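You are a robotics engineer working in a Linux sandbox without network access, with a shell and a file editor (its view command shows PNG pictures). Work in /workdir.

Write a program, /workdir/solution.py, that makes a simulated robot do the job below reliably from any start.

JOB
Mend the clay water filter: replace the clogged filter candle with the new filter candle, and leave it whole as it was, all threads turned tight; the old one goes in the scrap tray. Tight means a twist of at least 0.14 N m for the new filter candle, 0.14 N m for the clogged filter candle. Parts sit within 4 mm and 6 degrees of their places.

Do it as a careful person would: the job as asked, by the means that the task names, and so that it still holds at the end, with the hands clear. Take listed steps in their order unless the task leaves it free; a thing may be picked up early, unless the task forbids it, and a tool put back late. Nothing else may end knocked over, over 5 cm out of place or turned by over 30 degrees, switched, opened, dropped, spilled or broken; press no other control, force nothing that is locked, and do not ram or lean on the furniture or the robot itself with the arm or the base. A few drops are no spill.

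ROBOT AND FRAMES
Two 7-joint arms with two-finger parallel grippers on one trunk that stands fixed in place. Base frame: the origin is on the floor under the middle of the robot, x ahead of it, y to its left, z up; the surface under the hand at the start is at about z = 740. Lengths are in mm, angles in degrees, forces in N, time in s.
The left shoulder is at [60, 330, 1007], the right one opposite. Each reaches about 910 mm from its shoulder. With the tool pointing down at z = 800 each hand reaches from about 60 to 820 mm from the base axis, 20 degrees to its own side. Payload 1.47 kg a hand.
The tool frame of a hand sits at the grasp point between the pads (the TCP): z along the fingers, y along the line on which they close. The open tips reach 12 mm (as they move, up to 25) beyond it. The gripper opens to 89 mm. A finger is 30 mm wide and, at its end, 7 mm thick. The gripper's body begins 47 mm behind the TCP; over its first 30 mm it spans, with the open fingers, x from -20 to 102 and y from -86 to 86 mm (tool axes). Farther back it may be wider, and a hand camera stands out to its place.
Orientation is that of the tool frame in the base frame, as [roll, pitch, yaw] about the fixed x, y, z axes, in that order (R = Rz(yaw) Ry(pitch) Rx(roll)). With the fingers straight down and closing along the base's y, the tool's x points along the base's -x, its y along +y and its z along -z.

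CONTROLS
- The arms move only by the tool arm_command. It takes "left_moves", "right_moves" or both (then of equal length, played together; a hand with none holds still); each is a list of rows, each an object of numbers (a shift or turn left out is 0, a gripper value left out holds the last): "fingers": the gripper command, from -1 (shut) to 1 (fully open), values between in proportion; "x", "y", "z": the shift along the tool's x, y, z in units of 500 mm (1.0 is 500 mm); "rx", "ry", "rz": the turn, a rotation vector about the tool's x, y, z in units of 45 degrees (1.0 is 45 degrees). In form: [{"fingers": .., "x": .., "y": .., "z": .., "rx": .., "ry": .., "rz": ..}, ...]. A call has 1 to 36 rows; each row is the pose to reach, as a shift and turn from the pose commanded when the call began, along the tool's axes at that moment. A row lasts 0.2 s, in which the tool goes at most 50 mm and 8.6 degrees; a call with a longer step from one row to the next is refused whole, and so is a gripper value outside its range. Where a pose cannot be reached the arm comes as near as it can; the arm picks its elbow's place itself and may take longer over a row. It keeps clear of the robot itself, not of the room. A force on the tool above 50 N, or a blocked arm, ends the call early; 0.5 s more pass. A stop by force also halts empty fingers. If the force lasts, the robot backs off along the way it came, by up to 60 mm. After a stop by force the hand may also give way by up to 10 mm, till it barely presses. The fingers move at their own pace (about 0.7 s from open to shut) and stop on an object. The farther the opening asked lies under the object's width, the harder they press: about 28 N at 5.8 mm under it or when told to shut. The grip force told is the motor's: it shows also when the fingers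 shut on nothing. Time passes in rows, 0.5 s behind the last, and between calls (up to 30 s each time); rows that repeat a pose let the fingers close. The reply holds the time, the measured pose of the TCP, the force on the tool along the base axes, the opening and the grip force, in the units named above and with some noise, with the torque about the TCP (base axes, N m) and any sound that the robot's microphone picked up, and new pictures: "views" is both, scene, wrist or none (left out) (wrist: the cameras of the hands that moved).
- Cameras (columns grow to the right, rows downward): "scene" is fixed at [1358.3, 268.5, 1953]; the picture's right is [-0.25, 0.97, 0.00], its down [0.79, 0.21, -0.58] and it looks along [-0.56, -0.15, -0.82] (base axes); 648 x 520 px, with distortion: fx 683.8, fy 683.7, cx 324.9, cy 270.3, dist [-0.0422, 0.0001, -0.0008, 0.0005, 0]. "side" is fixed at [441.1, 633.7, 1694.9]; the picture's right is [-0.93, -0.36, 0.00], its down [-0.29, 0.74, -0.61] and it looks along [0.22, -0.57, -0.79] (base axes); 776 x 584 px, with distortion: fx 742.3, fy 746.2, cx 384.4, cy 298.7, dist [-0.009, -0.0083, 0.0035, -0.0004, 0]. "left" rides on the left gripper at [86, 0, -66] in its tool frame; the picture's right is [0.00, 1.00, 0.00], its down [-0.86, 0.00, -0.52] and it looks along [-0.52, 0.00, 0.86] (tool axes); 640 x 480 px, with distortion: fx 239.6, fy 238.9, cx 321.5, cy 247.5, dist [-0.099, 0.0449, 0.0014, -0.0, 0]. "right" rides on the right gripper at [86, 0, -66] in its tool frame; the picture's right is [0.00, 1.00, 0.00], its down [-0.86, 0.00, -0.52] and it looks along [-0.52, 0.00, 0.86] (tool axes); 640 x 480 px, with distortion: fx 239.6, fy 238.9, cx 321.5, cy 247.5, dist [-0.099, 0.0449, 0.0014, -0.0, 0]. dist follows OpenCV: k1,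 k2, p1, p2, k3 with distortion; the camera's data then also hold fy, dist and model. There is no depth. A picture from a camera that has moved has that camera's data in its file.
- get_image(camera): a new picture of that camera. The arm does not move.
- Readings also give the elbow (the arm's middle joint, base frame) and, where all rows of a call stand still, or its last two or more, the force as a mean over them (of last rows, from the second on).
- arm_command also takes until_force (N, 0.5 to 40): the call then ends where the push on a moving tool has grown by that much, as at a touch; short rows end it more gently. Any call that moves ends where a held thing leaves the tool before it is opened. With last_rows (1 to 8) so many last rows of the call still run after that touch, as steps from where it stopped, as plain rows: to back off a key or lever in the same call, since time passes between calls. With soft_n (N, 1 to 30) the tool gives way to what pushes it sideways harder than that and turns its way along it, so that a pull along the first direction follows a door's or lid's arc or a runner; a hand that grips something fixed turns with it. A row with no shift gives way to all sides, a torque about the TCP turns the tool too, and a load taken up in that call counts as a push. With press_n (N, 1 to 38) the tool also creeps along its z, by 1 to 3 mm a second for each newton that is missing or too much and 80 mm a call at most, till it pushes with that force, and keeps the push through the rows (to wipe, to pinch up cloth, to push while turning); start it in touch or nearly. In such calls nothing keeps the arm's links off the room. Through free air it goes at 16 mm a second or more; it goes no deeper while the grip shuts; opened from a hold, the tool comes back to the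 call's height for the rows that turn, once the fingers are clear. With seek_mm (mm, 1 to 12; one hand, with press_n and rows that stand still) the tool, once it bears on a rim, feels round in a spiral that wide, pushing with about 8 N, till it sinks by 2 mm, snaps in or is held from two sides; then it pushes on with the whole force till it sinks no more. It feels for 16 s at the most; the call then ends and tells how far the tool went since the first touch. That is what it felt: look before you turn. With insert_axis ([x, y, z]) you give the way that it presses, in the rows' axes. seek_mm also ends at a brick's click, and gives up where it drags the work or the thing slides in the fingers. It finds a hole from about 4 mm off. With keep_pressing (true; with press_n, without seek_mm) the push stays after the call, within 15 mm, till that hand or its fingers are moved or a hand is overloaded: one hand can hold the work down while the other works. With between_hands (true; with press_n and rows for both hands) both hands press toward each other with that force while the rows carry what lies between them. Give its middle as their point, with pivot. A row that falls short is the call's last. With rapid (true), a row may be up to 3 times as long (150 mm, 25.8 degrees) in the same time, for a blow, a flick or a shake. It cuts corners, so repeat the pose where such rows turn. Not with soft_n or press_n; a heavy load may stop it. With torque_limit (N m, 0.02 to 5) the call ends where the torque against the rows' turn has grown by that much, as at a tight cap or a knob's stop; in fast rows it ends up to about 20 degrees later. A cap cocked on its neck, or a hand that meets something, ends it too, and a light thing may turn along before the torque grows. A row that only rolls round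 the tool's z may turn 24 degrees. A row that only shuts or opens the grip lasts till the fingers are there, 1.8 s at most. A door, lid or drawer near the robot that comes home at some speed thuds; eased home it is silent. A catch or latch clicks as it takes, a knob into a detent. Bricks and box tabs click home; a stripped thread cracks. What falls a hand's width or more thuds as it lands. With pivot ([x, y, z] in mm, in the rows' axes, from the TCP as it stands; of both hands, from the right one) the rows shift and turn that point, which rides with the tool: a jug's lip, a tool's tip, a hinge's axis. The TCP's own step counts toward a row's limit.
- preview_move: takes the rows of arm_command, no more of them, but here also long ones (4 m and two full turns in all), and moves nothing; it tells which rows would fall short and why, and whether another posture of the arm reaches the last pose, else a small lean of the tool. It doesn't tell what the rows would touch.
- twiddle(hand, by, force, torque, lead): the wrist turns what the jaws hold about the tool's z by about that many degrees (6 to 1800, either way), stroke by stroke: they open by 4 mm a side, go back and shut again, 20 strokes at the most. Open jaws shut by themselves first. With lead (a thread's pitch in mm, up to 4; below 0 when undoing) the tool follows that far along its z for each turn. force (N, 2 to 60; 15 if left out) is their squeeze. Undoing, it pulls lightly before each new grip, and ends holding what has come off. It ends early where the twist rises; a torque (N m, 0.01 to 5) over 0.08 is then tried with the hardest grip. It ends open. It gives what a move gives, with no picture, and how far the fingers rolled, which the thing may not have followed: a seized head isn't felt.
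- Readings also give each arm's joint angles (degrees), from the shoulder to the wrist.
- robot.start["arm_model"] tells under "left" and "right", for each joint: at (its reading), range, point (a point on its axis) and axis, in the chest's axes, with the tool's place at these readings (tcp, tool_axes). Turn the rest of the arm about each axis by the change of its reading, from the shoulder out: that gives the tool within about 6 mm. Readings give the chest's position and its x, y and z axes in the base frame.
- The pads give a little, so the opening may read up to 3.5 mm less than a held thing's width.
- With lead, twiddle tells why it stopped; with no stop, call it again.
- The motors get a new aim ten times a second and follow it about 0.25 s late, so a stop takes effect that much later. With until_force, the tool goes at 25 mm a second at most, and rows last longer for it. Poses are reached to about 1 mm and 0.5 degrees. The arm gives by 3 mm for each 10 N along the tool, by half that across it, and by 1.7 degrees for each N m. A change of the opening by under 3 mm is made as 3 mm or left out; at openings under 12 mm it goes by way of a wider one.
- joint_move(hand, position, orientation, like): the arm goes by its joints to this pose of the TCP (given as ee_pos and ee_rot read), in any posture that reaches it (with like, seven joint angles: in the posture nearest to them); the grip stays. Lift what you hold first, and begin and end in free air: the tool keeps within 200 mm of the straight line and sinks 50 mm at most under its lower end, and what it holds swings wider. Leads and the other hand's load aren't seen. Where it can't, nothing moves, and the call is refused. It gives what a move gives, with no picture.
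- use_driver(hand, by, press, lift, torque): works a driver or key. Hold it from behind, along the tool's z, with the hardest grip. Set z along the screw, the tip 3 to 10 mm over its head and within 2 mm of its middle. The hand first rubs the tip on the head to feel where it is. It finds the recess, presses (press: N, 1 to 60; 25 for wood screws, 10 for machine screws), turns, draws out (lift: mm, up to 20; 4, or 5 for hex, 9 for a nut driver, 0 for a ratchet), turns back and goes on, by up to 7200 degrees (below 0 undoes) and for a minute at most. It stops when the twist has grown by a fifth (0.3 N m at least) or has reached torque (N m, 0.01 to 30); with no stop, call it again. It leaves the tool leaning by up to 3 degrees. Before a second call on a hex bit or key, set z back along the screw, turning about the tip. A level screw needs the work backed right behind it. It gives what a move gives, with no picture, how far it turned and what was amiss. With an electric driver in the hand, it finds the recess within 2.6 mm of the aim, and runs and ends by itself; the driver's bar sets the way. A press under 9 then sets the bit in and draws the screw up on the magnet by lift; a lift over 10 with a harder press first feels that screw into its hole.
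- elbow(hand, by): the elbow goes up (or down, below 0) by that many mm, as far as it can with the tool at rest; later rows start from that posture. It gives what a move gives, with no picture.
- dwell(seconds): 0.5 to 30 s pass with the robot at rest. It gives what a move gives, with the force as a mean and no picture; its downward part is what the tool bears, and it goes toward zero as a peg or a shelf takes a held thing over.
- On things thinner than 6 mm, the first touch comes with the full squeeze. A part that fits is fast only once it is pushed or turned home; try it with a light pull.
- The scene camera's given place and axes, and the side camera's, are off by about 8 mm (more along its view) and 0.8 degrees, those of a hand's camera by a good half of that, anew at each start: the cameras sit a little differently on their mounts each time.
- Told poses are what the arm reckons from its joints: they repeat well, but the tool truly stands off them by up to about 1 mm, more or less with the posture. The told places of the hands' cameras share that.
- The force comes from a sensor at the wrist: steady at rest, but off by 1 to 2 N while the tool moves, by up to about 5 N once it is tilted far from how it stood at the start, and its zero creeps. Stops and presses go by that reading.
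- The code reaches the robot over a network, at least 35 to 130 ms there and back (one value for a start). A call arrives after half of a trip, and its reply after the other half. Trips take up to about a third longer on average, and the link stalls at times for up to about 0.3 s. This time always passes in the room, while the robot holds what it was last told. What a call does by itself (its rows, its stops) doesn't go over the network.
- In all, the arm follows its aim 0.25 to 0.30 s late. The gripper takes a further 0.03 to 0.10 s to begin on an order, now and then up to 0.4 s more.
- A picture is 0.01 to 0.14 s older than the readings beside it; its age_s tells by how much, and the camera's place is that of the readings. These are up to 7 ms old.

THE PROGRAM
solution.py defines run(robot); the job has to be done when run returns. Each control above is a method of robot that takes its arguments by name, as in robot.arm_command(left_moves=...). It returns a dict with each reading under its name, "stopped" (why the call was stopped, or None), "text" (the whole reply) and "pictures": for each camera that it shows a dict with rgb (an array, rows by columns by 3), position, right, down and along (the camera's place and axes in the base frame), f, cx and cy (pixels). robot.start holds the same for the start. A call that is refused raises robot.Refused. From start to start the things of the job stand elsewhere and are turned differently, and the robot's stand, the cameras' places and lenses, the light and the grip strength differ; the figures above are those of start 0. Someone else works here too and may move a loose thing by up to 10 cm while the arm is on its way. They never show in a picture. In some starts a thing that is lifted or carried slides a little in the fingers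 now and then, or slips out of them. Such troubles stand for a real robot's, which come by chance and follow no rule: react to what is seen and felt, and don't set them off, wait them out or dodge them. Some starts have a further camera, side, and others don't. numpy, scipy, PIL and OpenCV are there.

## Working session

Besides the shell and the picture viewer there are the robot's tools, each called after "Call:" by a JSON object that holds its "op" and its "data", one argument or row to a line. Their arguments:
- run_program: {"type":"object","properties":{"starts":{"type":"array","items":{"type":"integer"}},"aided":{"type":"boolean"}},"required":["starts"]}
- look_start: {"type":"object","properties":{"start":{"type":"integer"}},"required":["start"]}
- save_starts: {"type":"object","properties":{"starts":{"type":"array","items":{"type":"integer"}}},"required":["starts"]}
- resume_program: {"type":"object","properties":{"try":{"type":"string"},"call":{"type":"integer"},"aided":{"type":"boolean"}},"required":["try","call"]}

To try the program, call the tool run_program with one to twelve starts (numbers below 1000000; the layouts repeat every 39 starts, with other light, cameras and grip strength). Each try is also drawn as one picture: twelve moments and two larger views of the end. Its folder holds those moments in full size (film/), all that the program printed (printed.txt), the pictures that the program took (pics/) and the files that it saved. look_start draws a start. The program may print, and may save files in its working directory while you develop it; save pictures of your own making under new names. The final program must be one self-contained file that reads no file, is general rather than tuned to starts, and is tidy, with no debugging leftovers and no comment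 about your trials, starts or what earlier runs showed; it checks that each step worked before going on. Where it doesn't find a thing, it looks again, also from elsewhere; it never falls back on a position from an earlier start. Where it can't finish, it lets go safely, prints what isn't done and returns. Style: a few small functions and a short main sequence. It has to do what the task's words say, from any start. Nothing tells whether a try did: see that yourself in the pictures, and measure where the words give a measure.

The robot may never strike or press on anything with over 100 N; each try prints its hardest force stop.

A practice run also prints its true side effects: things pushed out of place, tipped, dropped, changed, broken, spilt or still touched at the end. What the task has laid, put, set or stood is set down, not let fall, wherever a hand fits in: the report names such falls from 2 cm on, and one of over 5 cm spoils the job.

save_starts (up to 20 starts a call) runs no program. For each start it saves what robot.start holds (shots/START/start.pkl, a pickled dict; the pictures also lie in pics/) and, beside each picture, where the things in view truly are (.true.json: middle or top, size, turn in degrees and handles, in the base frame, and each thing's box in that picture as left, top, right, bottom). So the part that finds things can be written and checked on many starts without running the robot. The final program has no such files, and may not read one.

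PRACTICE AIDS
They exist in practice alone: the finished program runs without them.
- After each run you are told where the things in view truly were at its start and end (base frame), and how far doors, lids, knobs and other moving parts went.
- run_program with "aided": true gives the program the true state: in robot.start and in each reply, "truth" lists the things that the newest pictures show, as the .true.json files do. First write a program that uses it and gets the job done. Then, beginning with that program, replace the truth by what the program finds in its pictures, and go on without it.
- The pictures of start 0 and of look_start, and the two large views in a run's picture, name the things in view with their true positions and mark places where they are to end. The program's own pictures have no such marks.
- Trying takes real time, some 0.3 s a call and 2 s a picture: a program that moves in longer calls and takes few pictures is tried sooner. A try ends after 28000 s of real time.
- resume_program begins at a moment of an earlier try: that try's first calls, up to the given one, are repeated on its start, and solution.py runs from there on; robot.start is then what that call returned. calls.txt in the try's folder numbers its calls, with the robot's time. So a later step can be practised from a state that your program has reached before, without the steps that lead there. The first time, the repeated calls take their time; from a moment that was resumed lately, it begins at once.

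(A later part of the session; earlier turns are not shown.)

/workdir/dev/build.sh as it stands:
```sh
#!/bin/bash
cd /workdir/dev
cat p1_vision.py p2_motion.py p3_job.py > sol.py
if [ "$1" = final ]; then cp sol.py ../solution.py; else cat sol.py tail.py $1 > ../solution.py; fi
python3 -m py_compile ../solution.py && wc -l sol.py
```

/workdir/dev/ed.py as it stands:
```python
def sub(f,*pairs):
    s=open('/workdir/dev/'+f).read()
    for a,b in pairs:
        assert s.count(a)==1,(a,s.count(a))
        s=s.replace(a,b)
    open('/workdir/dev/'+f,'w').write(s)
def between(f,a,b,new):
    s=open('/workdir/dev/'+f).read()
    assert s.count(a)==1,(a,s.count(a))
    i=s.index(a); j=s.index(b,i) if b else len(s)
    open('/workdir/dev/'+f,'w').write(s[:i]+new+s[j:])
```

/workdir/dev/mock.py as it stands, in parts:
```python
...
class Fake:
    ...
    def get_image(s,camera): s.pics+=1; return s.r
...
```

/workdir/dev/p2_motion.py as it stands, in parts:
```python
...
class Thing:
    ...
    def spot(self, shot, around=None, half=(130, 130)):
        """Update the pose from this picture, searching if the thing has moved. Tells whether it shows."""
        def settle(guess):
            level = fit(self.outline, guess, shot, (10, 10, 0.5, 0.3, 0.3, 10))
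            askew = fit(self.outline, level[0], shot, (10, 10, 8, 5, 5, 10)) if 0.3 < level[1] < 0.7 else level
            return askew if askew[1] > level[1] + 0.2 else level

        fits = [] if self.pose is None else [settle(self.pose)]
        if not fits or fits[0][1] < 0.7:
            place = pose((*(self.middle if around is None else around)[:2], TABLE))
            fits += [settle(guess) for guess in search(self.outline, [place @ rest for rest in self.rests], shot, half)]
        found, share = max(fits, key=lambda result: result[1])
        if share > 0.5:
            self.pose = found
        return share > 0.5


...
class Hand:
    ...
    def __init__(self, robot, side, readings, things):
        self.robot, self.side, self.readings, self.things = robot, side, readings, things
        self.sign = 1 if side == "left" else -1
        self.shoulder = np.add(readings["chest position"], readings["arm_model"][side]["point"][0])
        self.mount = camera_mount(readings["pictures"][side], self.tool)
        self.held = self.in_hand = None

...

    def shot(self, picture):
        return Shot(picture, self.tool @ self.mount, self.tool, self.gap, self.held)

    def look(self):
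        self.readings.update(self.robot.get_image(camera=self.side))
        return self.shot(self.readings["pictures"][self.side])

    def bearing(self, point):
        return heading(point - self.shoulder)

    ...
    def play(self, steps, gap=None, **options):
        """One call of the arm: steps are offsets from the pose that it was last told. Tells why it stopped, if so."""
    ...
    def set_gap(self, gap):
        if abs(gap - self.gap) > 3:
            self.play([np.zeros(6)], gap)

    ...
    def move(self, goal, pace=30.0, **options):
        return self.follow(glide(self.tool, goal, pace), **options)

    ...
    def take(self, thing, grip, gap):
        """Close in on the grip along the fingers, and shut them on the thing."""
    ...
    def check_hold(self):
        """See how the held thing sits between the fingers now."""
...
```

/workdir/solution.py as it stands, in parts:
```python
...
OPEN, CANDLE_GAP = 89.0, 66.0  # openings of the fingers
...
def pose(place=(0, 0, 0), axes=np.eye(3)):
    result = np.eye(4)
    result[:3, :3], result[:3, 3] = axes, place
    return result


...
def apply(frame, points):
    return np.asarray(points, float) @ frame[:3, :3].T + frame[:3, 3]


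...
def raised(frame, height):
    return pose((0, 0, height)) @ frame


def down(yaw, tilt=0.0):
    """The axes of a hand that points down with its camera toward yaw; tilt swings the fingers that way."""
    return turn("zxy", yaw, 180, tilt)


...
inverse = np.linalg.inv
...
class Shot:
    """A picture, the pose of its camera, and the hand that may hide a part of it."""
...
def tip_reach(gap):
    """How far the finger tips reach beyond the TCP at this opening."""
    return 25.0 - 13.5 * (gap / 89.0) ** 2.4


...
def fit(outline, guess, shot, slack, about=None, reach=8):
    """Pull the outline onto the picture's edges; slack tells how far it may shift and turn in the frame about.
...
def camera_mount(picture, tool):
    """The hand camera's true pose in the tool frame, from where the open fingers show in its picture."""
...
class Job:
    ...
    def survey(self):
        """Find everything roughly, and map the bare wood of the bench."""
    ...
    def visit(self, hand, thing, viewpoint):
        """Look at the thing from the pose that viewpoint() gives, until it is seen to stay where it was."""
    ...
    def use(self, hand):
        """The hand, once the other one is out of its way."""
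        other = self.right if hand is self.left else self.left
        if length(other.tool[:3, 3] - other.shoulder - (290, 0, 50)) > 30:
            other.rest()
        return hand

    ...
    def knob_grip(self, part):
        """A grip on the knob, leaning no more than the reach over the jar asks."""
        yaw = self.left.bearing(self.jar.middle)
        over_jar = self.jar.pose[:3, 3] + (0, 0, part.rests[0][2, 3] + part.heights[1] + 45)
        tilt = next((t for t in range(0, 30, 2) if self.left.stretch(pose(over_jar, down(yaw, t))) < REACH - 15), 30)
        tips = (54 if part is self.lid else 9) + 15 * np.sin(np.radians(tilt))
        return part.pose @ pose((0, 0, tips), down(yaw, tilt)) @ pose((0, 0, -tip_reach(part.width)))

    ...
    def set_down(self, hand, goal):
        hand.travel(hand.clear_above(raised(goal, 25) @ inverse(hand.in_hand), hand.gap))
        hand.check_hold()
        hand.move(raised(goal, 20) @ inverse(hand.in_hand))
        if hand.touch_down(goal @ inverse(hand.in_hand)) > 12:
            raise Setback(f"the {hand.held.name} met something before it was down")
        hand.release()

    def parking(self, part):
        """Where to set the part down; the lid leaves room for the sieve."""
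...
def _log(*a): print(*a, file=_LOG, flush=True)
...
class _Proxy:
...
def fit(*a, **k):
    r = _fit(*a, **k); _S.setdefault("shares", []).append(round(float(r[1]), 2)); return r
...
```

```bash
cd /workdir/runs/007_start0; cut -c1-220 log.txt; ls pics
```

```text
> survey
#1 image right no readings
#2 image left no readings
   spot filter True [0.81, 0.06, 0.71, 0.81] [624.9 -53.3 839.0] ax[-0.0, 0.0, 1.0] yaw 3.1 T[630.0, -50.0, 808.0] y-90.0 t0
   spot tray True [0.66, 1.0, 0.44, 0.69, 0.41, 0.66, 0.56, 1.0] [518.0 170.9 747.5] ax[0.069, -0.016, 0.997] yaw 90.2 T[515.0, 170.0, 754.0] y-90.0 t0
   spot block True [0.86, 0.39, 0.39, 0.39, 0.43, 0.43, 0.45] [520.2 -240.5 749.0] ax[-0.0, 0.0, 1.0] yaw -0.0 T[520.0, -240.0, 749.0] y-90.0 t0
   spot new candle True [1.0, 0.76, 0.37, 0.37, 0.39, 0.48] [677.9 -211.2 766.1] ax[-0.696, -0.717, -0.025] yaw 45.9 T[676.0, -210.0, 766.0] y-133.0 t91
> take_off lid
#3 [7] r n22  p[357.5 -315.0 1060.9] r[179.9 -0.1 22.5] F[-0.2 0.0 -0.1] Mz0.0 g88.7 q7 -6 el[-55, -419, 1267]  
#4 [9] r n5  p[349.9 -329.3 1057.2] r[-179.9 0.2 0.1] F[-0.1 0.2 0.0] Mz0.0 g88.7 q7 12 el[-68, -402, 1266]  
#5 [14] l n22  p[622.7 -51.6 1036.2] r[-179.8 -6.2 -34.1] F[-0.3 0.0 1.3] Mz0.0 g88.7 q7 -10 el[240, 164, 1176]  
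#6 [15] l n2  p[623.4 -52.2 998.0] r[179.8 -5.8 -34.0] F[0.0 0.4 0.1] Mz0.0 g88.7 q7 -12 el[228, 154, 1179]  
#7 image left no readings
   spot lid True [0.79] [629.2 -48.8 903.0] ax[-0.001, -0.002, 1.0] yaw 1.1 T[630.0, -50.0, 903.0] y-90.0 t0
> take lid
#8 [17] l n4  p[624.3 -45.0 982.6] r[180.0 -6.0 -33.3] F[0.1 0.0 0.3] Mz0.0 g88.7 q7 -13 el[220, 153, 1185]  
#9 [19] l n7 {'until_force': 6} p[626.9 -48.3 946.3] r[180.0 -6.0 -33.3] F[-0.3 0.2 0.2] Mz0.0 g88.7 q7 -13 el[220, 147, 1179]  
#10 [20] l n2 {'until_force': 6} p[627.6 -47.0 947.4] r[-180.0 -6.0 -32.8] F[0.1 0.0 0.3] Mz0.01 g88.7 q7 -13 el[220, 148, 1180]  
#11 [21] l n1  p[627.3 -47.4 947.6] r[179.9 -5.9 -32.8] F[-0.5 -0.7 0.6] Mz0.1 g35.5 q7 -13 el[220, 148, 1180]  
#12 [23] l n5  p[627.2 -47.5 972.1] r[-179.6 -6.0 -32.8] F[0.2 -0.1 -4.4] Mz0.01 g35.5 q7 -12 el[222, 152, 1181]  
#13 [25] l n19  p[666.9 110.4 1002.7] r[-179.9 -6.1 -33.5] F[0.1 0.2 0.2] Mz0.0 g0.0 q7 -28 el[226, 202, 1218] stopped in row 6 (left hand): the held thing left the tool; the commanded pose is now the measured one 
! SETBACK take_off the lid slipped out of the fingers
> let_go
#14 [26] l n1  p[667.1 110.4 1002.5] r[-179.9 -6.1 -33.5] F[0.2 0.2 0.3] Mz0.0 g65.9 q7 -28 el[226, 202, 1218]  
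> take_off lid
#15 [28] l n5  p[666.0 110.7 1057.4] r[-179.9 -6.1 -33.5] F[-0.1 0.1 0.0] Mz0.01 g88.7 q7 -26 el[236, 212, 1216]  
#16 image left no readings
   spot lid False [0.04, 0.29, 0.27, 0.27, 0.19] [669.0 109.1 958.1] ax[-0.002, -0.0, 1.0] yaw 0.7 T[706.0, 221.0, 778.0] y51.0 t147
> look_around lid
#17 [30] l n7  p[562.8 195.7 1046.8] r[-180.0 -25.0 -15.1] F[0.4 -0.1 0.1] Mz0.02 g88.7 q7 13 el[81, 386, 1299]  
#18 image left no readings
   spot lid False [0.1, 0.29, 0.27, 0.4, 0.33, 0.25] [669.0 109.1 958.1] ax[-0.002, -0.0, 1.0] yaw 0.7 T[706.0, 221.0, 778.0] y51.0 t147
#19 [34] l n12  p[623.5 535.4 1047.1] r[-179.8 -25.1 19.9] F[0.1 -0.1 -0.1] Mz0.01 g88.7 q7 -14 el[160, 299, 1286]  
#20 image left no readings
   spot lid False [0.0, 0.45, 0.47, 0.4, 0.47, 0.21, 0.47, 0.44] [669.0 109.1 958.1] ax[-0.002, -0.0, 1.0] yaw 0.7 T[706.0, 221.0, 778.0] y51.0 t147
#21 [38] l n17  p[632.7 0.3 1048.6] r[179.8 -25.0 -29.9] F[0.0 -0.2 0.2] Mz0.04 g88.7 q7 -16 el[149, 199, 1259]  
#22 image left no readings
   spot lid True [0.15, 0.96, 0.33, 0.31, 0.28, 0.29] [630.9 -48.8 903.0] ax[-0.0, -0.0, 1.0] yaw 4.7 T[706.0, 221.0, 778.0] y51.0 t147
#23 [40] l n7  p[628.2 -47.1 1001.2] r[-179.9 -6.1 -29.4] F[0.0 0.3 0.0] Mz0.0 g88.7 q7 -8 el[230, 156, 1179]  
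#24 image left no readings
   spot lid True [0.4, 0.85] [628.6 -48.0 896.3] ax[-0.007, -0.002, 1.0] yaw 7.1 T[706.0, 221.0, 778.0] y51.0 t147
> take lid
#25 [42] l n4  p[622.6 -46.4 975.8] r[-179.6 -6.4 -27.2] F[0.1 0.0 0.2] Mz0.01 g88.7 q7 -6 el[215, 151, 1188]  
#26 [44] l n7 {'until_force': 6} p[626.4 -47.0 939.8] r[-179.6 -6.4 -27.2] F[-0.1 0.0 0.3] Mz0.01 g88.7 q7 -8 el[214, 143, 1180]  
#27 [45] l n1  p[626.6 -46.3 940.4] r[-179.9 -6.1 -27.1] F[0.2 0.1 -0.2] Mz0.01 g0.0 q7 -8 el[216, 143, 1179]  
! SETBACK take the fingers missed the lid
! SETBACK take_off the fingers missed the lid
> let_go
#28 [47] l n1  p[626.6 -46.3 940.4] r[-179.9 -6.1 -27.1] F[0.2 0.1 0.0] Mz0.01 g65.9 q7 -8 el[216, 143, 1179]  
> take_off lid
#29 [49] l n5  p[626.1 -47.4 995.4] r[-179.9 -6.4 -27.1] F[0.2 0.2 0.0] Mz0.0 g88.7 q7 -6 el[223, 154, 1183]  
#30 image left no readings
   spot lid True [0.92] [628.5 -48.4 896.2] ax[-0.007, -0.004, 1.0] yaw 9.8 T[706.0, 221.0, 778.0] y51.0 t147
> take lid
#31 [50] l n4  p[622.0 -46.4 974.3] r[-179.4 -6.2 -24.2] F[-0.2 0.0 0.2] Mz0.01 g88.7 q7 -3 el[214, 149, 1186]  
#32 [53] l n7 {'until_force': 6} p[625.4 -47.2 940.4] r[-179.4 -6.3 -24.2] F[-0.1 0.3 0.1] Mz0.01 g88.7 q7 -5 el[213, 141, 1179]  
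#33 [54] l n1  p[625.6 -47.0 940.3] r[-179.4 -6.3 -24.2] F[-0.1 0.1 0.1] Mz0.01 g0.0 q7 -5 el[213, 141, 1179]  
! SETBACK take the fingers missed the lid
! SETBACK take_off the fingers missed the lid
> let_go
#34 [55] l n1  p[625.6 -47.0 940.3] r[-179.4 -6.3 -24.2] F[-0.1 0.1 0.2] Mz0.01 g65.2 q7 -5 el[213, 141, 1179]  
> take_off lid
#35 [57] l n5  p[625.8 -47.1 995.5] r[-179.5 -6.5 -24.7] F[0.2 0.2 0.2] Mz0.0 g88.7 q7 -3 el[222, 152, 1182]  
#36 image left no readings
   spot lid True [0.85] [628.5 -48.5 896.2] ax[-0.007, -0.004, 1.0] yaw 8.1 T[706.0, 221.0, 778.0] y51.0 t147
> take lid
#37 [59] l n4  p[622.3 -46.7 974.3] r[-179.8 -6.1 -26.2] F[-0.2 0.0 0.0] Mz0.01 g88.7 q7 -5 el[216, 150, 1186]  
#38 [61] l n7 {'until_force': 6} p[626.2 -47.8 940.5] r[-179.8 -6.1 -26.2] F[0.2 0.0 0.3] Mz0.0 g88.7 q7 -6 el[217, 145, 1180]  
#39 [62] l n1  p[626.2 -47.7 940.5] r[-179.8 -6.1 -26.2] F[0.2 0.0 0.3] Mz0.0 g0.0 q7 -6 el[217, 145, 1180]  
! SETBACK take the fingers missed the lid
! SETBACK take_off the fingers missed the lid
> let_go
#40 [64] l n1  p[626.1 -47.8 940.5] r[-179.8 -6.1 -26.2] F[0.2 0.1 0.3] Mz0.0 g65.9 q7 -6 el[217, 145, 1180]  
#41 [68] l n17  p[347.9 330.0 1055.1] r[179.9 -0.3 0.4] F[0.1 -0.1 -0.1] Mz0.0 g88.7 q7 34 el[-21, 526, 1216]  
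#42 [69] r n4  p[349.5 -329.8 1056.7] r[-179.9 0.2 0.2] F[-0.1 0.3 -0.5] Mz0.0 g88.7 q7 12 el[-69, -402, 1265]  
000_left.json
000_left.png
000_right.json
000_right.png
000_scene.json
000_scene.png
000_side.json
000_side.png
001_right.json
001_right.png
002_left.json
002_left.png
009_left.json
009_left.png
020_left.json
020_left.png
023_left.json
023_left.png
025_left.json
025_left.png
028_left.json
028_left.png
030_left.json
030_left.png
037_left.json
037_left.png
045_left.json
045_left.png
```

View /workdir/runs/007_start0/film.png

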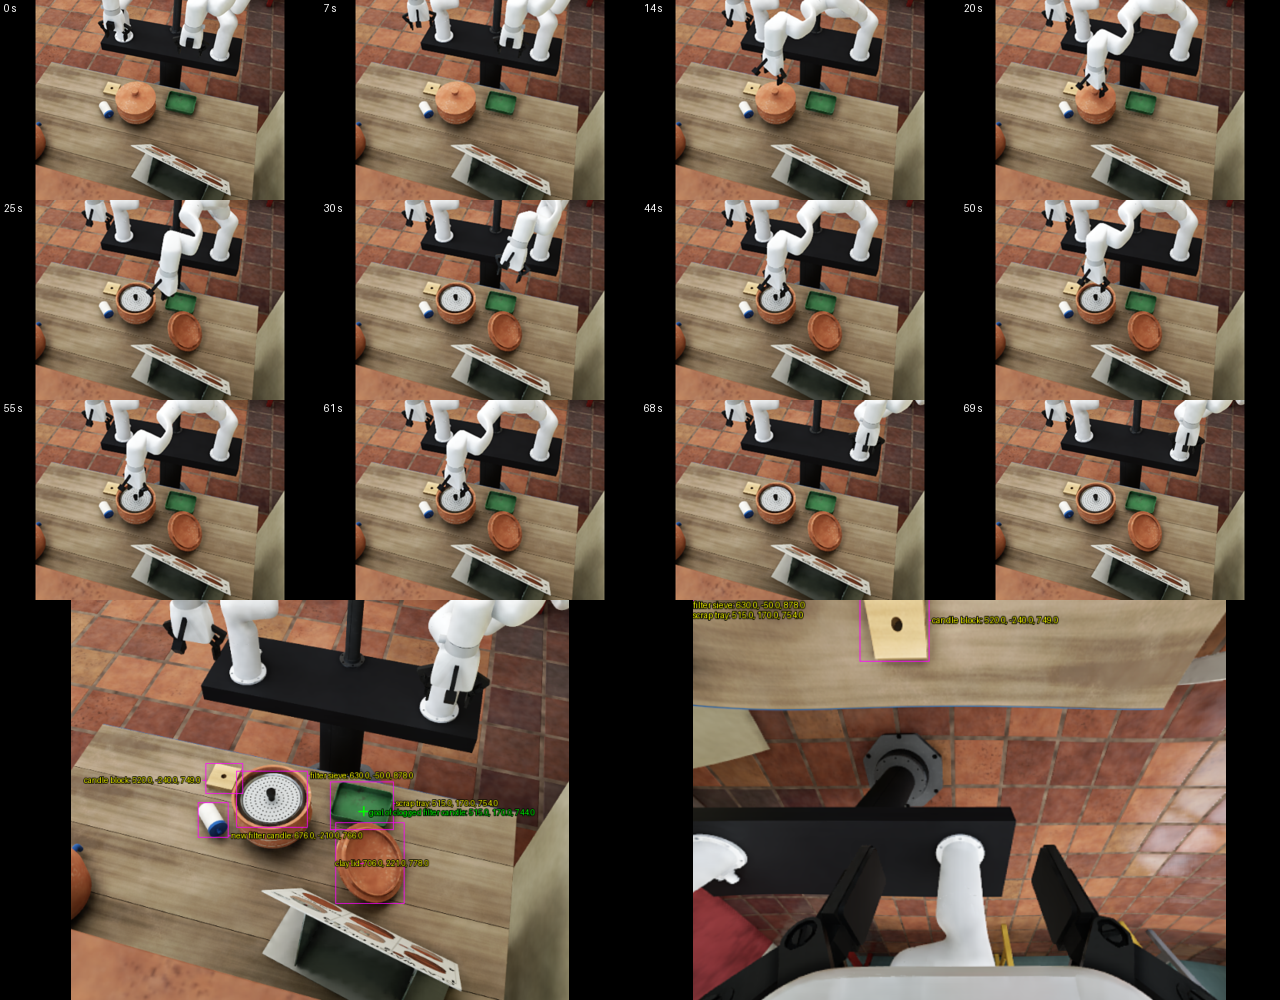

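```bash
cd /workdir/runs; python3 - <<'E'
import cv2,numpy as np,glob
def crop(f,x,y,w,h,k): 
    im=cv2.imread(f); return cv2.resize(im[y:y+h,x:x+w],None,fx=k,fy=k,interpolation=cv2.INTER_CUBIC)
a=crop('007_start0/pics/009_left.png',220,140,200,200,3)
b=crop('003_start0/pics/006_left.png',220,160,200,200,3)
c=crop('003_start0/pics/008_left.png',220,200,200,200,3)
d=crop('007_start0/pics/030_left.png',220,140,200,200,3)
cv2.imwrite('/workdir/dev/z.png',np.vstack([np.hstack([a,b]),np.hstack([c,d])]))
E
ls 003_start0/pics | head -40; cat 007_start0/calls.txt | sed -n 10,16p | cut -c1-300
```

```text
000_left.json
000_left.png
000_right.json
000_right.png
000_scene.json
000_scene.png
000_side.json
000_side.png
003_left.json
003_left.png
006_left.json
006_left.png
008_left.json
008_left.png
010_left.json
010_left.png
014_left.json
014_left.png
015_scene.json
015_scene.png
016_side.json
016_side.png
020_right.json
020_right.png
027_left.json
027_left.png
030_left.json
030_left.png
032_left.json
032_left.png
033_scene.json
033_scene.png
034_side.json
034_side.png
10 19.9 s arm_command
11 21.2 s arm_command
12 22.9 s arm_command
13 25.1 s arm_command
14 26.3 s arm_command
15 28.0 s arm_command
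16 28.1 s get_image
```

View /workdir/dev/z.png

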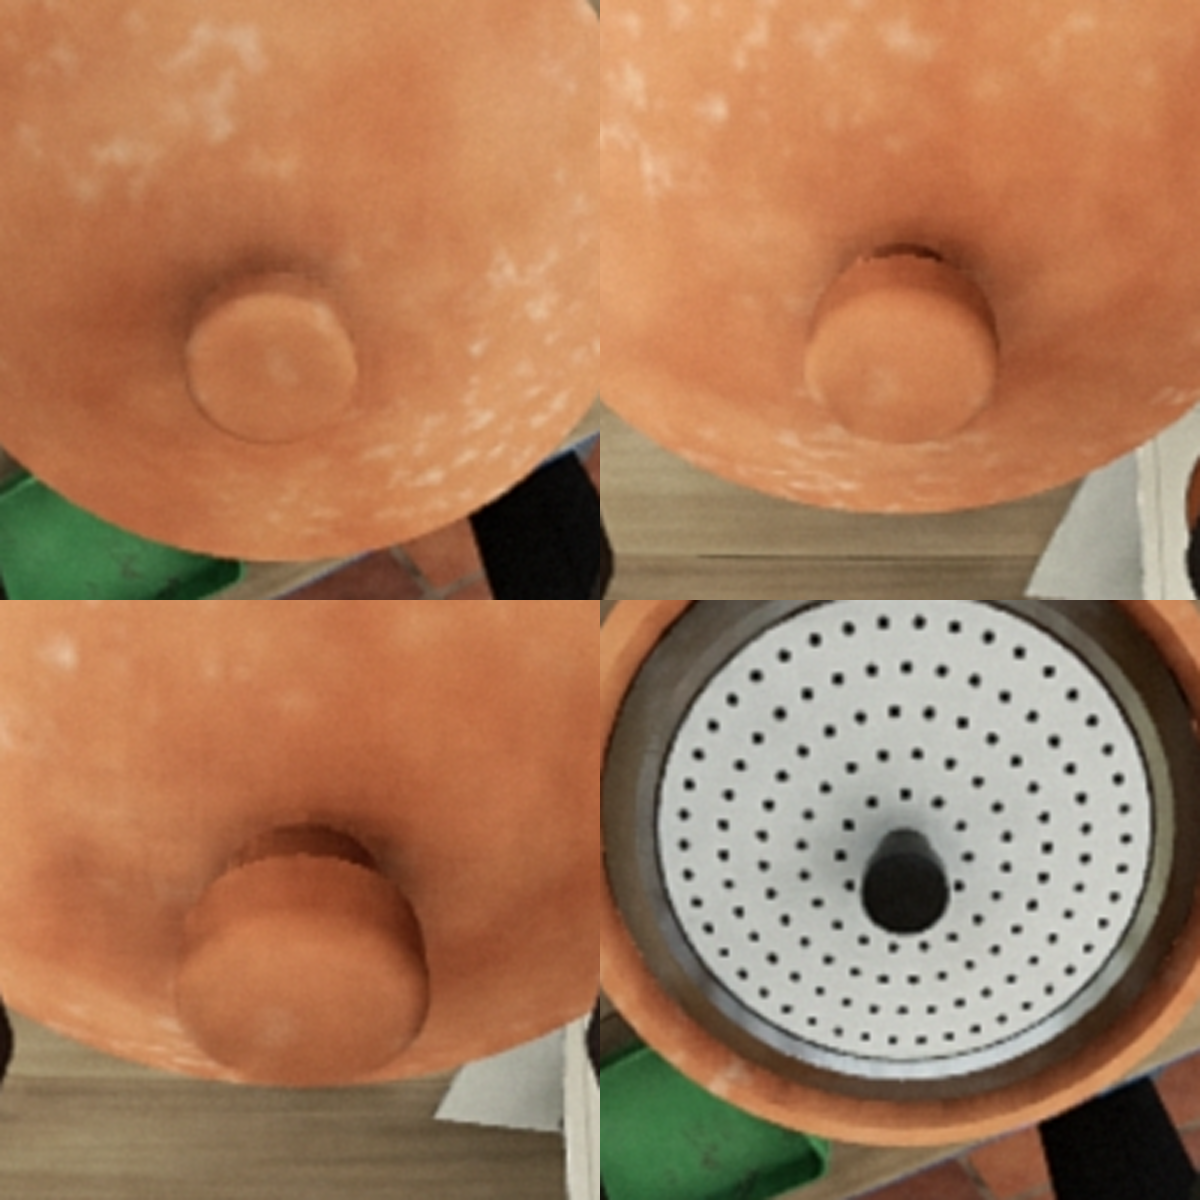

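```bash
cd /workdir; sed -n '/^def run/,$p' runs/003_start0/solution.py | head -20; cd dev; python3 - <<'E'
from ed import *
sub('p2_motion.py',('''        self.mount = camera_mount(readings["pictures"][side], self.tool)
''','''        self.told_mount = inverse(self.tool) @ Shot(readings["pictures"][side]).camera
        self.mount = camera_mount(readings["pictures"][side], self.tool)
'''))
between('p2_motion.py','    def shot(self','    def bearing','''    def look(self):
        picture = self.robot.get_image(camera=self.side)["pictures"][self.side]
        tool = Shot(picture).camera @ inverse(self.told_mount)
        return Shot(picture, tool @ self.mount, tool, self.gap, self.held)

''')
between('p2_motion.py','        def settle(guess)','        fits = []','''        def settle(guess):
            yaw = 0.01 if self.corner == self.half[0] and guess[2, 2] > 0.8 else 10
            level = fit(self.outline, guess, shot, (10, 10, 0.5, 0.3, 0.3, yaw))
            askew = fit(self.outline, level[0], shot, (10, 10, 8, 5, 5, yaw)) if self.width and 0.3 < level[1] < 0.6 else level
            return askew if askew[1] > level[1] + 0.2 else level

''')
E
cat > x1.py <<'E'


def run(robot):
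    job = Job(_Proxy(robot)); job.survey(); h = job.use(job.left)
    for part in (job.lid, job.sieve):
        job.visit(h, part, lambda: raised(job.knob_grip(part), 55))
        top = part.pose[:3, 3] + (0, 0, part.heights[1])
        for tilt in (0, 18):
            g = pose(top, down(-34, tilt)) @ pose((0, 0, -23))
            h.set_gap(part.width + 7); h.move(raised(g, 5)); h.move(raised(g, 5))
            h.move(raised(g, -36), 2, until_force=3); h.play([np.zeros(6)] * 3); h.look()
            _log("   depth", top[2] - apply(h.tool, (0, 0, tip_reach(h.gap)))[2], top)
            h.move(raised(h.tool, 30))
        g = pose(top - (0, 0, 20 if part is job.lid else 28), down(-34, 0)) @ pose((0, 0, -tip_reach(part.width)))
        h.take(part, g, OPEN); h.check_hold()
        h.move(raised(h.tool, 25), 8); h.check_hold()
        for k in range(4):
            h.move(pose((0, 15 * (-1) ** k, 0)) @ h.tool); h.check_hold()
        job.set_down(h, job.parking(part))
        job.visit(h, part, lambda: raised(job.knob_grip(part), 55))
E
./build.sh x1.py
```

```text
def run(robot):
    L,Rr,st=setup(robot)
    print(robot.start['truth'])
    j=np.array(T(robot.start['truth'],'clay lid')['centre'])
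    Rr.move([380,-350,1060])
    L.move([j[0],j[1],1060],down(180)); L.look()
    L.move([j[0],j[1],980],down(180)); L.look()
    L.move([j[0],j[1],940],down(180)); L.look()
    L.grip(0); L.look()
    L.call('dwell',seconds=1)
    L.move([j[0],j[1],1000],step=15,hold=3); L.look(); L.look('scene'); L.look('side'); print(st['truth'])
    L.call('dwell',seconds=1)
    L.move([j[0]-100,j[1]+450,1000],step=30,hold=3); Rr.look()
    L.move([j[0]-100,j[1]+450,840],step=30,hold=3)
    L.move([j[0]-100,j[1]+450,790],until_force=3)
    L.call('dwell',seconds=1)
    L.grip(89)
    L.move(L.p+[0,0,200]); L.look(); print(st['truth'])
    L.move([j[0],j[1],1060],down(180)); L.look()
    L.move([j[0],j[1],960],down(180)); L.look();L.look('scene'); L.look('side'); print(st['truth'])
937 sol.py
```

Call:
{"op": "run_program", "data": {
  "starts": [0,1,2,5],
  "aided": true
}}

```text
start 0: the program ran to its end; ended at 110 s after 81 calls; force stops 0; side effects: none; picture: runs/008_start0/film.png
truly, at the start (base frame, mm): clay lid middle [630.0, -50.0, 903.0], turned -90.0 degrees; new filter candle middle [676.0, -210.0, 766.0], turned -133.0 degrees; scrap top [515.0, 170.0, 744.0], turned -90.0 degrees; scrap tray middle [515.0, 170.0, 754.0], turned -90.0 degrees; candle block middle [520.0, -240.0, 749.0], turned -90.0 degrees; upper filter jar middle [630.0, -50.0, 808.0], turned -90.0 degrees
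truly, at the end (base frame, mm): filter sieve middle [708.0, 211.0, 757.0], turned -93.0 degrees; clay lid middle [749.0, 430.0, 775.0], turned -90.0 degrees; new filter candle middle [676.0, -210.0, 766.0], turned -133.0 degrees; clogged filter candle middle [630.0, -50.0, 809.0], turned -90.0 degrees; scrap top [515.0, 170.0, 744.0], turned -90.0 degrees; scrap tray middle [515.0, 170.0, 754.0], turned -90.0 degrees; leaflet middle [940.0, 259.0, 873.0], turned -103.0 degrees; upper filter jar middle [630.0, -50.0, 808.0], turned -90.0 degrees; candle block middle [520.0, -240.0, 749.0], turned -90.0 degrees

start 1: the program ran to its end; ended at 107 s after 81 calls; force stops 0; side effects: none; picture: runs/008_start1/film.png
truly, at the start (base frame, mm): clay lid middle [580.0, 0.0, 903.0], turned -90.0 degrees; new filter candle middle [510.0, -263.0, 766.0], turned 27.0 degrees; scrap top [465.0, 220.0, 744.0], turned -90.0 degrees; scrap tray middle [465.0, 220.0, 754.0], turned -90.0 degrees; candle block middle [470.0, -190.0, 749.0], turned -90.0 degrees; upper filter jar middle [580.0, 0.0, 808.0], turned -90.0 degrees
truly, at the end (base frame, mm): filter sieve middle [657.0, 212.0, 757.0], turned -90.0 degrees; clay lid middle [618.0, 431.0, 775.0], turned -90.0 degrees; new filter candle middle [510.0, -263.0, 766.0], turned 27.0 degrees; clogged filter candle middle [580.0, 0.0, 809.0], turned -90.0 degrees; scrap top [465.0, 220.0, 744.0], turned -90.0 degrees; scrap tray middle [465.0, 220.0, 754.0], turned -90.0 degrees; upper filter jar middle [580.0, 0.0, 808.0], turned -90.0 degrees; leaflet middle [861.0, 353.0, 873.0], turned -85.0 degrees; candle block middle [470.0, -190.0, 749.0], turned -90.0 degrees

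start 2: the program ran to its end; ended at 113 s after 81 calls; force stops 0; side effects: none; picture: runs/008_start2/film.png
truly, at the start (base frame, mm): clay lid middle [630.0, -50.0, 903.0], turned -90.0 degrees; new filter candle middle [571.0, -335.0, 766.0], turned 55.0 degrees; scrap top [515.0, 170.0, 744.0], turned -90.0 degrees; candle block middle [520.0, -240.0, 749.0], turned -90.0 degrees; scrap tray middle [515.0, 170.0, 754.0], turned -90.0 degrees
truly, at the end (base frame, mm): filter sieve middle [700.0, 190.0, 757.0], turned -90.0 degrees; clay lid middle [674.0, 397.0, 775.0], turned -90.0 degrees; new filter candle middle [571.0, -335.0, 766.0], turned 55.0 degrees; clogged filter candle middle [630.0, -50.0, 809.0], turned -90.0 degrees; scrap top [515.0, 170.0, 744.0], turned -90.0 degrees; leaflet middle [889.0, 117.0, 873.0], turned -100.0 degrees; scrap tray middle [515.0, 170.0, 754.0], turned -90.0 degrees; upper filter jar middle [630.0, -50.0, 808.0], turned -90.0 degrees; candle block middle [520.0, -240.0, 749.0], turned -90.0 degrees

start 5: the program ran to its end; ended at 111 s after 81 calls; force stops 0; side effects: none; picture: runs/008_start5/film.png
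truly, at the start (base frame, mm): clay lid middle [580.0, 0.0, 903.0], turned -90.0 degrees; new filter candle middle [440.0, -304.0, 766.0], turned -107.0 degrees; scrap top [465.0, 220.0, 744.0], turned -90.0 degrees; scrap tray middle [465.0, 220.0, 754.0], turned -90.0 degrees; candle block middle [470.0, -190.0, 749.0], turned -90.0 degrees; upper filter jar middle [580.0, 0.0, 808.0], turned -90.0 degrees
truly, at the end (base frame, mm): filter sieve middle [661.0, 230.0, 757.0], turned -90.0 degrees; clay lid middle [652.0, 449.0, 775.0], turned -90.0 degrees; new filter candle middle [440.0, -304.0, 766.0], turned -107.0 degrees; clogged filter candle middle [580.0, 0.0, 809.0], turned -90.0 degrees; scrap top [465.0, 220.0, 744.0], turned -90.0 degrees; leaflet middle [870.0, 272.0, 873.0], turned -94.0 degrees; scrap tray middle [465.0, 220.0, 754.0], turned -90.0 degrees; upper filter jar middle [580.0, 0.0, 808.0], turned -90.0 degrees; candle block middle [470.0, -190.0, 749.0], turned -90.0 degrees
```

```bash
cd /workdir/runs; for s in 0 1 2 5; do echo == $s; grep -E "depth|hold|spot (lid|sieve)|touch_down " 008_start$s/log.txt | grep -v "^>" | cut -c1-170; done; grep -B3 depth 008_start0/log.txt | cut -c1-150
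```

```text
== 0
   spot lid True [0.81] [632.8 -49.5 903.2] ax[0.001, -0.002, 1.0] yaw 0.0 T[630.0, -50.0, 903.0] y-90.0 t0
   depth 26.110396092234396 [632.7342114  -49.38530833 938.18805668]
   depth 21.536254285617588 [632.7342114  -49.38530833 938.18805668]
   hold lid [0.59, 0.34, 0.41, 0.51] change [0.0 -0.2 -1.4 0.1 -0.4 0.0] [632.7 -49.1 904.5] tilt 0.5 T[631.0, -48.0, 903.0] y-90.0 t0
   hold lid [0.61, 0.62, 0.46, 0.44] change [-1.3 -0.1 0.1 0.0 0.9 -0.0] [627.9 -45.6 928.9] tilt 0.7 T[627.0, -45.0, 927.0] y-90.0 t0
   hold lid [0.6, 0.23, 0.39, 0.32] change [-0.7 -0.0 -1.3 -0.0 1.1 0.0] [627.3 -30.0 930.0] tilt 1.5 T[627.0, -29.0, 927.0] y-90.0 t0
   hold lid [0.76, 0.79, 0.1, 0.49] change [1.0 -0.1 2.0 0.1 -1.1 0.0] [628.0 -44.8 928.0] tilt 0.6 T[627.0, -45.0, 927.0] y-90.0 t0
   hold lid [0.64, 0.57, 0.29, 0.39] change [-0.2 -0.0 -0.5 0.0 0.4 0.0] [627.2 -30.6 928.4] tilt 0.9 T[626.0, -30.0, 927.0] y-90.0 t0
   hold lid [0.79, 0.76, 0.4, 0.74] change [0.6 -0.2 1.0 0.1 -0.7 0.0] [628.5 -44.8 927.4] tilt 0.7 T[627.0, -45.0, 927.0] y-90.0 t0
   hold lid [0.93, 0.9, 0.95, 0.9] change [-0.6 -0.1 -0.7 -0.0 0.5 0.0] [749.8 429.9 799.7] tilt 0.5 T[748.0, 430.0, 799.0] y-90.0 t0
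< touch_down 1.2570272472759143
   spot lid True [1.0] [751.6 429.4 775.8] ax[-0.003, -0.002, 1.0] yaw -0.0 T[749.0, 430.0, 775.0] y-90.0 t0
   spot sieve True [0.28, 0.95, 0.28, 0.13, 0.2] [633.3 -50.0 878.1] ax[-0.004, 0.001, 1.0] yaw 0.0 T[630.0, -50.0, 878.0] y-90.0 t0
   depth 29.68968718947633 [633.33892566 -50.01728571 895.61461754]
   depth 25.190263640292983 [633.33892566 -50.01728571 895.61461754]
   hold sieve [0.54, 0.29, 0.35, 0.24] change [0.0 -0.2 -1.4 0.1 1.0 -0.0] [633.7 -49.7 879.5] tilt 1.0 T[631.0, -48.0, 879.0] y-90.0 t0
   hold sieve [0.95, 0.35, 0.43, 0.27] change [-0.5 -0.6 1.6 0.2 -0.8 -0.0] [633.9 -49.3 903.7] tilt 0.5 T[631.0, -49.0, 904.0] y-90.0 t0
   hold sieve [0.95, 0.3, 0.35, 0.31] change [0.5 -0.5 -0.1 0.2 -0.0 0.0] [633.6 -34.2 903.1] tilt 0.6 T[631.0, -33.0, 904.0] y-90.0 t0
   hold sieve [0.98, 0.43, 0.44, 0.47] change [0.0 0.2 -0.1 -0.1 0.1 -0.0] [634.3 -48.7 902.6] tilt 0.6 T[631.0, -48.0, 903.0] y-90.0 t0
   hold sieve [0.93, 0.33, 0.37, 0.39] change [-0.1 -0.2 -0.2 0.0 -0.1 0.0] [634.0 -33.8 903.1] tilt 0.6 T[631.0, -33.0, 903.0] y-90.0 t0
   hold sieve [0.98, 0.43, 0.44, 0.47] change [0.2 0.2 -0.2 -0.1 0.1 -0.0] [633.9 -48.6 903.0] tilt 0.6 T[631.0, -48.0, 903.0] y-90.0 t0
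   hold sieve [0.83, 0.81, 0.38, 0.83] change [-0.5 -0.2 0.5 0.1 0.2 -0.0] [711.0 209.7 781.3] tilt 0.3 T[708.0, 210.0, 782.0] y-94.0 t0
< touch_down -0.3971087970201097
   spot sieve True [0.78] [710.9 209.8 757.2] ax[-0.006, -0.004, 1.0] yaw 0.2 T[708.0, 211.0, 757.0] y-93.0 t0
== 1
   spot lid True [0.81] [581.7 0.0 902.9] ax[0.001, -0.0, 1.0] yaw 0.0 T[580.0, 0.0, 903.0] y-90.0 t0
   depth 26.585530336760485 [5.81653625e+02 5.34315147e-02 9.37928287e+02]
   depth 22.052166081354017 [5.81653625e+02 5.34315147e-02 9.37928287e+02]
   hold lid [0.74, 0.74, 0.73, 0.74] change [-0.1 -0.1 -0.6 0.0 0.0 -0.0] [581.7 0.5 903.5] tilt 0.3 T[581.0, 1.0, 903.0] y-90.0 t0
   hold lid [0.73, 0.71, 0.73, 0.74] change [-0.3 -0.1 0.2 0.0 0.1 -0.0] [581.9 0.6 927.9] tilt 0.3 T[581.0, 1.0, 928.0] y-90.0 t0
   hold lid [0.56, 0.54, 0.29, 0.33] change [0.7 0.1 0.0 -0.0 0.0 0.0] [582.2 15.1 927.5] tilt 0.2 T[581.0, 16.0, 927.0] y-90.0 t0
   hold lid [0.71, 0.71, 0.74, 0.69] change [0.3 0.0 -0.6 -0.1 -0.2 0.0] [582.6 0.5 928.2] tilt 0.3 T[581.0, 1.0, 928.0] y-90.0 t1
   hold lid [0.56, 0.54, 0.37, 0.51] change [-0.6 -0.0 0.6 0.0 0.4 -0.0] [582.5 15.2 928.1] tilt 0.5 T[581.0, 16.0, 928.0] y-90.0 t1
   hold lid [0.76, 0.76, 0.73, 0.71] change [0.3 -0.2 0.2 0.1 -0.5 -0.0] [582.2 0.3 928.1] tilt 0.4 T[581.0, 1.0, 928.0] y-90.0 t0
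   hold lid [0.95, 0.95, 0.98, 0.95] change [-0.7 0.0 -0.4 -0.1 0.7 0.0] [620.6 429.9 799.5] tilt 0.8 T[619.0, 431.0, 799.0] y-90.0 t1
< touch_down 0.8115255809357222
   spot lid True [1.0] [620.5 430.3 775.5] ax[0.003, 0.005, 1.0] yaw 0.0 T[618.0, 431.0, 775.0] y-90.0 t0
   spot sieve True [0.27, 0.98, 0.32, 0.48, 0.2, 0.22] [582.7 -1.4 878.0] ax[-0.004, 0.001, 1.0] yaw 0.0 T[580.0, 0.0, 878.0] y-90.0 t0
   depth 29.85591788297745 [582.78055944  -1.38312273 895.48092126]
   depth 25.2429085119594 [582.78055944  -1.38312273 895.48092126]
   hold sieve [0.91, 0.42, 0.44, 0.36] change [0.1 -0.3 0.1 0.1 0.1 -0.0] [582.9 -1.2 877.9] tilt 0.2 T[580.0, 0.0, 879.0] y-90.0 t0
   hold sieve [0.95, 0.48, 0.48, 0.44] change [-0.3 0.0 0.1 0.0 0.0 -0.0] [583.0 -1.2 902.5] tilt 0.2 T[580.0, 0.0, 903.0] y-90.0 t0
   hold sieve [0.91, 0.45, 0.48, 0.44] change [0.3 -0.1 -0.2 0.0 0.0 -0.0] [582.8 13.3 903.1] tilt 0.3 T[580.0, 15.0, 904.0] y-90.0 t0
   hold sieve [0.95, 0.93, 0.5, 0.46] change [-0.3 0.1 0.3 -0.0 0.0 0.0] [582.7 -1.6 902.2] tilt 0.2 T[580.0, 0.0, 903.0] y-90.0 t0
   hold sieve [0.91, 0.48, 0.45, 0.41] change [0.2 -0.2 -0.1 0.1 -0.0 -0.0] [582.5 13.8 902.7] tilt 0.3 T[580.0, 15.0, 903.0] y-90.0 t0
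   hold sieve [0.93, 1.0, 0.5, 0.49] change [0.1 0.2 -0.1 -0.1 0.0 0.0] [582.9 -1.3 902.5] tilt 0.2 T[580.0, 0.0, 903.0] y-90.0 t0
   hold sieve [0.86, 0.43, 0.48, 0.44] change [-0.5 -0.1 -0.7 0.1 0.4 -0.0] [659.6 209.8 783.7] tilt 0.8 T[657.0, 211.0, 784.0] y-90.0 t0
< touch_down 0.008654878853462833
   spot sieve True [0.87] [660.7 210.1 757.1] ax[-0.003, 0.003, 1.0] yaw -0.4 T[657.0, 212.0, 757.0] y-90.0 t0
== 2
   spot lid True [0.15, 0.81, 0.26, 0.17, 0.21] [630.7 -45.7 902.9] ax[-0.001, -0.001, 1.0] yaw -0.0 T[630.0, -50.0, 903.0] y-90.0 t0
   depth 26.68503803472197 [630.69729877 -45.63809161 937.91174827]
   depth 20.858643053557557 [630.69729877 -45.63809161 937.91174827]
   hold lid [0.39, 0.24, 0.17, 0.17] change [0.0 -0.0 0.0 -0.0 -0.0 -0.0] [630.7 -45.7 902.9] tilt 0.0 T[632.0, -47.0, 903.0] y-90.0 t0
   hold lid [0.44, 0.27, 0.2, 0.2] change [0.0 -0.0 0.0 -0.0 -0.0 -0.0] [628.8 -44.6 927.5] tilt 0.1 T[630.0, -46.0, 928.0] y-90.0 t0
   hold lid [0.44, 0.2, 0.44, 0.23] change [0.0 -0.0 0.0 -0.0 -0.0 -0.0] [628.2 -29.8 927.6] tilt 0.1 T[630.0, -31.0, 928.0] y-90.0 t0
   hold lid [0.44, 0.27, 0.29, 0.17] change [0.0 -0.0 0.0 -0.0 -0.0 -0.0] [628.3 -44.3 927.1] tilt 0.1 T[630.0, -45.0, 927.0] y-90.0 t0
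   hold lid [0.39, 0.22, 0.33, 0.25] change [0.0 -0.0 0.0 -0.0 -0.0 -0.0] [628.8 -29.3 927.3] tilt 0.1 T[630.0, -30.0, 927.0] y-90.0 t0
   hold lid [0.41, 0.27, 0.12, 0.2] change [0.0 -0.0 0.0 -0.0 -0.0 -0.0] [628.5 -44.1 927.3] tilt 0.1 T[630.0, -45.0, 927.0] y-90.0 t0
   hold lid [0.51, 0.59, 0.31, 0.28] change [-2.8 -0.1 -2.3 0.1 1.9 -0.0] [668.9 400.8 802.3] tilt 1.9 T[671.0, 399.0, 800.0] y-90.0 t0
< touch_down 2.6002018149094965
   spot lid True [0.48, 0.96] [674.1 400.7 775.2] ax[-0.005, 0.009, 1.0] yaw 0.0 T[674.0, 397.0, 775.0] y-90.0 t0
   spot sieve True [0.25, 0.93, 0.28, 0.1, 0.08] [632.0 -47.3 877.8] ax[-0.002, 0.001, 1.0] yaw 0.0 T[630.0, -50.0, 878.0] y-90.0 t0
   depth 30.345229221428554 [632.08657793 -47.30349131 895.26212317]
   depth 25.63229508807933 [632.08657793 -47.30349131 895.26212317]
   hold sieve [0.16, 0.36, 0.2, 0.07] change [0.0 -0.0 0.0 -0.0 -0.0 -0.0] [632.0 -47.3 877.8] tilt 0.1 T[632.0, -47.0, 879.0] y-90.0 t0
   hold sieve [0.16, 0.42, 0.18, 0.07] change [0.0 -0.0 0.0 -0.0 -0.0 -0.0] [631.8 -46.6 902.6] tilt 0.1 T[631.0, -47.0, 903.0] y-90.0 t0
   hold sieve [0.16, 0.27, 0.18, 0.09] change [0.0 -0.0 0.0 -0.0 -0.0 -0.0] [631.6 -32.8 902.2] tilt 0.1 T[631.0, -33.0, 903.0] y-90.0 t0
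   hold sieve [0.16, 0.27, 0.16, 0.09] change [0.0 -0.0 0.0 -0.0 -0.0 -0.0] [631.7 -47.1 902.4] tilt 0.1 T[631.0, -47.0, 903.0] y-90.0 t0
   hold sieve [0.16, 0.24, 0.16, 0.09] change [0.0 -0.0 0.0 -0.0 -0.0 -0.0] [631.5 -32.2 902.0] tilt 0.1 T[631.0, -32.0, 903.0] y-90.0 t0
   hold sieve [0.16, 0.42, 0.16, 0.09] change [0.0 -0.0 0.0 -0.0 -0.0 -0.0] [631.7 -47.3 902.1] tilt 0.1 T[631.0, -47.0, 903.0] y-90.0 t0
   hold sieve [0.16, 0.27, 0.29, 0.07] change [0.0 -0.0 0.0 -0.0 -0.0 -0.0] [700.8 190.8 783.2] tilt 0.2 T[700.0, 191.0, 784.0] y-90.0 t0
< touch_down -0.9376353883559432
   spot sieve True [0.77] [702.3 192.6 756.3] ax[-0.003, -0.0, 1.0] yaw 0.1 T[700.0, 190.0, 757.0] y-90.0 t0
== 5
   spot lid True [0.85] [578.7 0.9 902.7] ax[-0.0, 0.001, 1.0] yaw 0.0 T[580.0, 0.0, 903.0] y-90.0 t0
   depth 26.569646446224965 [5.78701480e+02 8.36417825e-01 9.37712265e+02]
   depth 22.435881892629368 [5.78701480e+02 8.36417825e-01 9.37712265e+02]
   hold lid [0.83, 0.83, 0.83, 0.48] change [1.0 0.2 0.2 -0.1 -0.5 -0.0] [579.3 0.8 902.5] tilt 0.8 T[580.0, 0.0, 903.0] y-90.0 t0
   hold lid [0.83, 0.24, 0.83, 0.79] change [-0.3 0.0 -0.6 -0.1 -0.0 -0.0] [579.0 0.6 927.7] tilt 0.8 T[580.0, 0.0, 928.0] y-90.0 t0
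   hold lid [0.64, 0.19, 0.54, 0.64] change [-0.4 0.1 -0.3 -0.1 0.4 -0.0] [578.3 15.2 928.2] tilt 0.6 T[580.0, 15.0, 928.0] y-90.0 t0
   hold lid [0.81, 0.76, 0.79, 0.76] change [0.5 0.0 0.2 -0.0 -0.4 -0.0] [579.2 0.7 927.4] tilt 0.9 T[580.0, 0.0, 928.0] y-90.0 t0
   hold lid [0.63, 0.2, 0.54, 0.63] change [-0.3 -0.0 -0.6 0.0 0.5 -0.0] [578.8 15.3 928.3] tilt 0.6 T[580.0, 15.0, 928.0] y-90.0 t0
   hold lid [0.76, 0.83, 0.39, 0.74] change [-0.2 -0.1 0.2 0.0 -0.2 -0.0] [578.8 0.4 928.1] tilt 0.7 T[580.0, 0.0, 928.0] y-90.0 t0
   hold lid [0.98, 0.98, 0.98, 0.93] change [-0.8 0.1 0.8 -0.1 0.8 0.0] [649.2 450.8 798.5] tilt 0.9 T[651.0, 450.0, 799.0] y-90.0 t1
< touch_down 0.044942968101508995
   spot lid True [0.96] [650.2 450.0 774.6] ax[-0.004, 0.006, 1.0] yaw 0.1 T[652.0, 449.0, 775.0] y-90.0 t0
   spot sieve True [0.97] [579.6 -0.6 877.5] ax[-0.003, 0.001, 1.0] yaw 0.0 T[580.0, 0.0, 878.0] y-90.0 t0
   depth 29.93967605409148 [ 5.79674465e+02 -5.76613644e-01  8.94964899e+02]
   depth 25.57944064337994 [ 5.79674465e+02 -5.76613644e-01  8.94964899e+02]
   hold sieve [0.73, 0.19, 0.46, 0.57] change [0.1 0.3 -0.4 -0.1 0.7 0.0] [580.0 -0.4 877.9] tilt 0.7 T[580.0, 0.0, 879.0] y-90.0 t0
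   hold sieve [0.71, 0.76, 0.38, 0.54] change [-0.2 0.1 0.1 0.1 0.0 -0.0] [579.5 -0.4 903.1] tilt 0.8 T[579.0, 0.0, 904.0] y-90.0 t0
   hold sieve [0.73, 0.31, 0.38, 0.54] change [0.2 0.1 -0.2 0.0 -0.0 -0.0] [579.2 14.0 903.2] tilt 0.7 T[579.0, 14.0, 904.0] y-90.0 t0
   hold sieve [0.71, 0.73, 0.38, 0.51] change [-0.1 0.0 0.2 0.1 -0.0 -0.0] [579.8 -0.7 902.5] tilt 0.7 T[580.0, -1.0, 903.0] y-90.0 t0
   hold sieve [0.73, 0.28, 0.38, 0.54] change [0.1 0.2 -0.4 -0.0 0.0 0.0] [579.5 13.9 903.3] tilt 0.7 T[580.0, 14.0, 904.0] y-90.0 t0
   hold sieve [0.71, 0.84, 0.4, 0.49] change [-0.6 0.4 1.3 -0.1 -0.5 0.0] [579.0 -0.5 901.8] tilt 0.2 T[580.0, 0.0, 903.0] y-90.0 t0
   hold sieve [0.8, 0.48, 0.4, 0.28] change [0.2 -0.2 -1.0 0.2 0.5 -0.0] [660.0 230.4 784.1] tilt 0.6 T[660.0, 231.0, 785.0] y-90.0 t0
< touch_down -0.3905139793831722
   spot sieve True [0.82] [661.4 230.1 757.1] ax[-0.005, -0.002, 1.0] yaw -0.3 T[661.0, 230.0, 757.0] y-90.0 t0
#11 [24] l n22 {'until_force': 3} p[631.0 -49.6 934.7] r[179.9 0.1 -34.2] F[-0.2 0.4 0.8] Mz0.01 g42.4 q7 -11 el[258, 151, 1138] stopped in row 19 (le
#12 [25] l n3  p[630.9 -48.7 934.8] r[179.9 0.1 -34.2] F[-0.4 0.1 0.2] Mz0.0 g42.4 q7 -12 el[257, 151, 1140]  
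#13 image left no readings
   depth 26.110396092234396 [632.7342114  -49.38530833 938.18805668]
--
#17 [32] l n22 {'until_force': 3} p[627.3 -45.3 938.2] r[179.9 -18.4 -34.0] F[-0.1 0.2 0.7] Mz0.02 g42.4 q7 -18 el[179, 159, 1220] stopped in row 16 (
#18 [34] l n3  p[627.3 -45.3 938.2] r[-180.0 -18.5 -34.0] F[-0.1 0.2 0.4] Mz0.02 g42.4 q7 -18 el[179, 159, 1220]  
#19 image left no readings
   depth 21.536254285617588 [632.7342114  -49.38530833 938.18805668]
--
#49 [74] l n22 {'until_force': 3} p[633.6 -49.9 889.9] r[-180.0 0.0 -33.8] F[-0.4 0.0 1.0] Mz0.0 g30.4 q7 -11 el[255, 146, 1137] stopped in row 19 (le
#50 [75] l n3  p[633.8 -49.6 889.9] r[-180.0 0.0 -33.7] F[-0.3 0.1 0.7] Mz0.0 g30.4 q7 -11 el[255, 146, 1137]  
#51 image left no readings
   depth 29.68968718947633 [633.33892566 -50.01728571 895.61461754]
--
#55 [83] l n22 {'until_force': 3} p[627.2 -45.9 893.2] r[180.0 -18.2 -33.9] F[-0.2 0.3 1.1] Mz0.01 g30.4 q7 -17 el[192, 161, 1213] stopped in row 18 (
#56 [84] l n3  p[627.3 -45.9 893.2] r[180.0 -18.2 -33.9] F[0.0 0.3 0.8] Mz0.02 g30.4 q7 -17 el[192, 161, 1213]  
#57 image left no readings
   depth 25.190263640292983 [633.33892566 -50.01728571 895.61461754]
```

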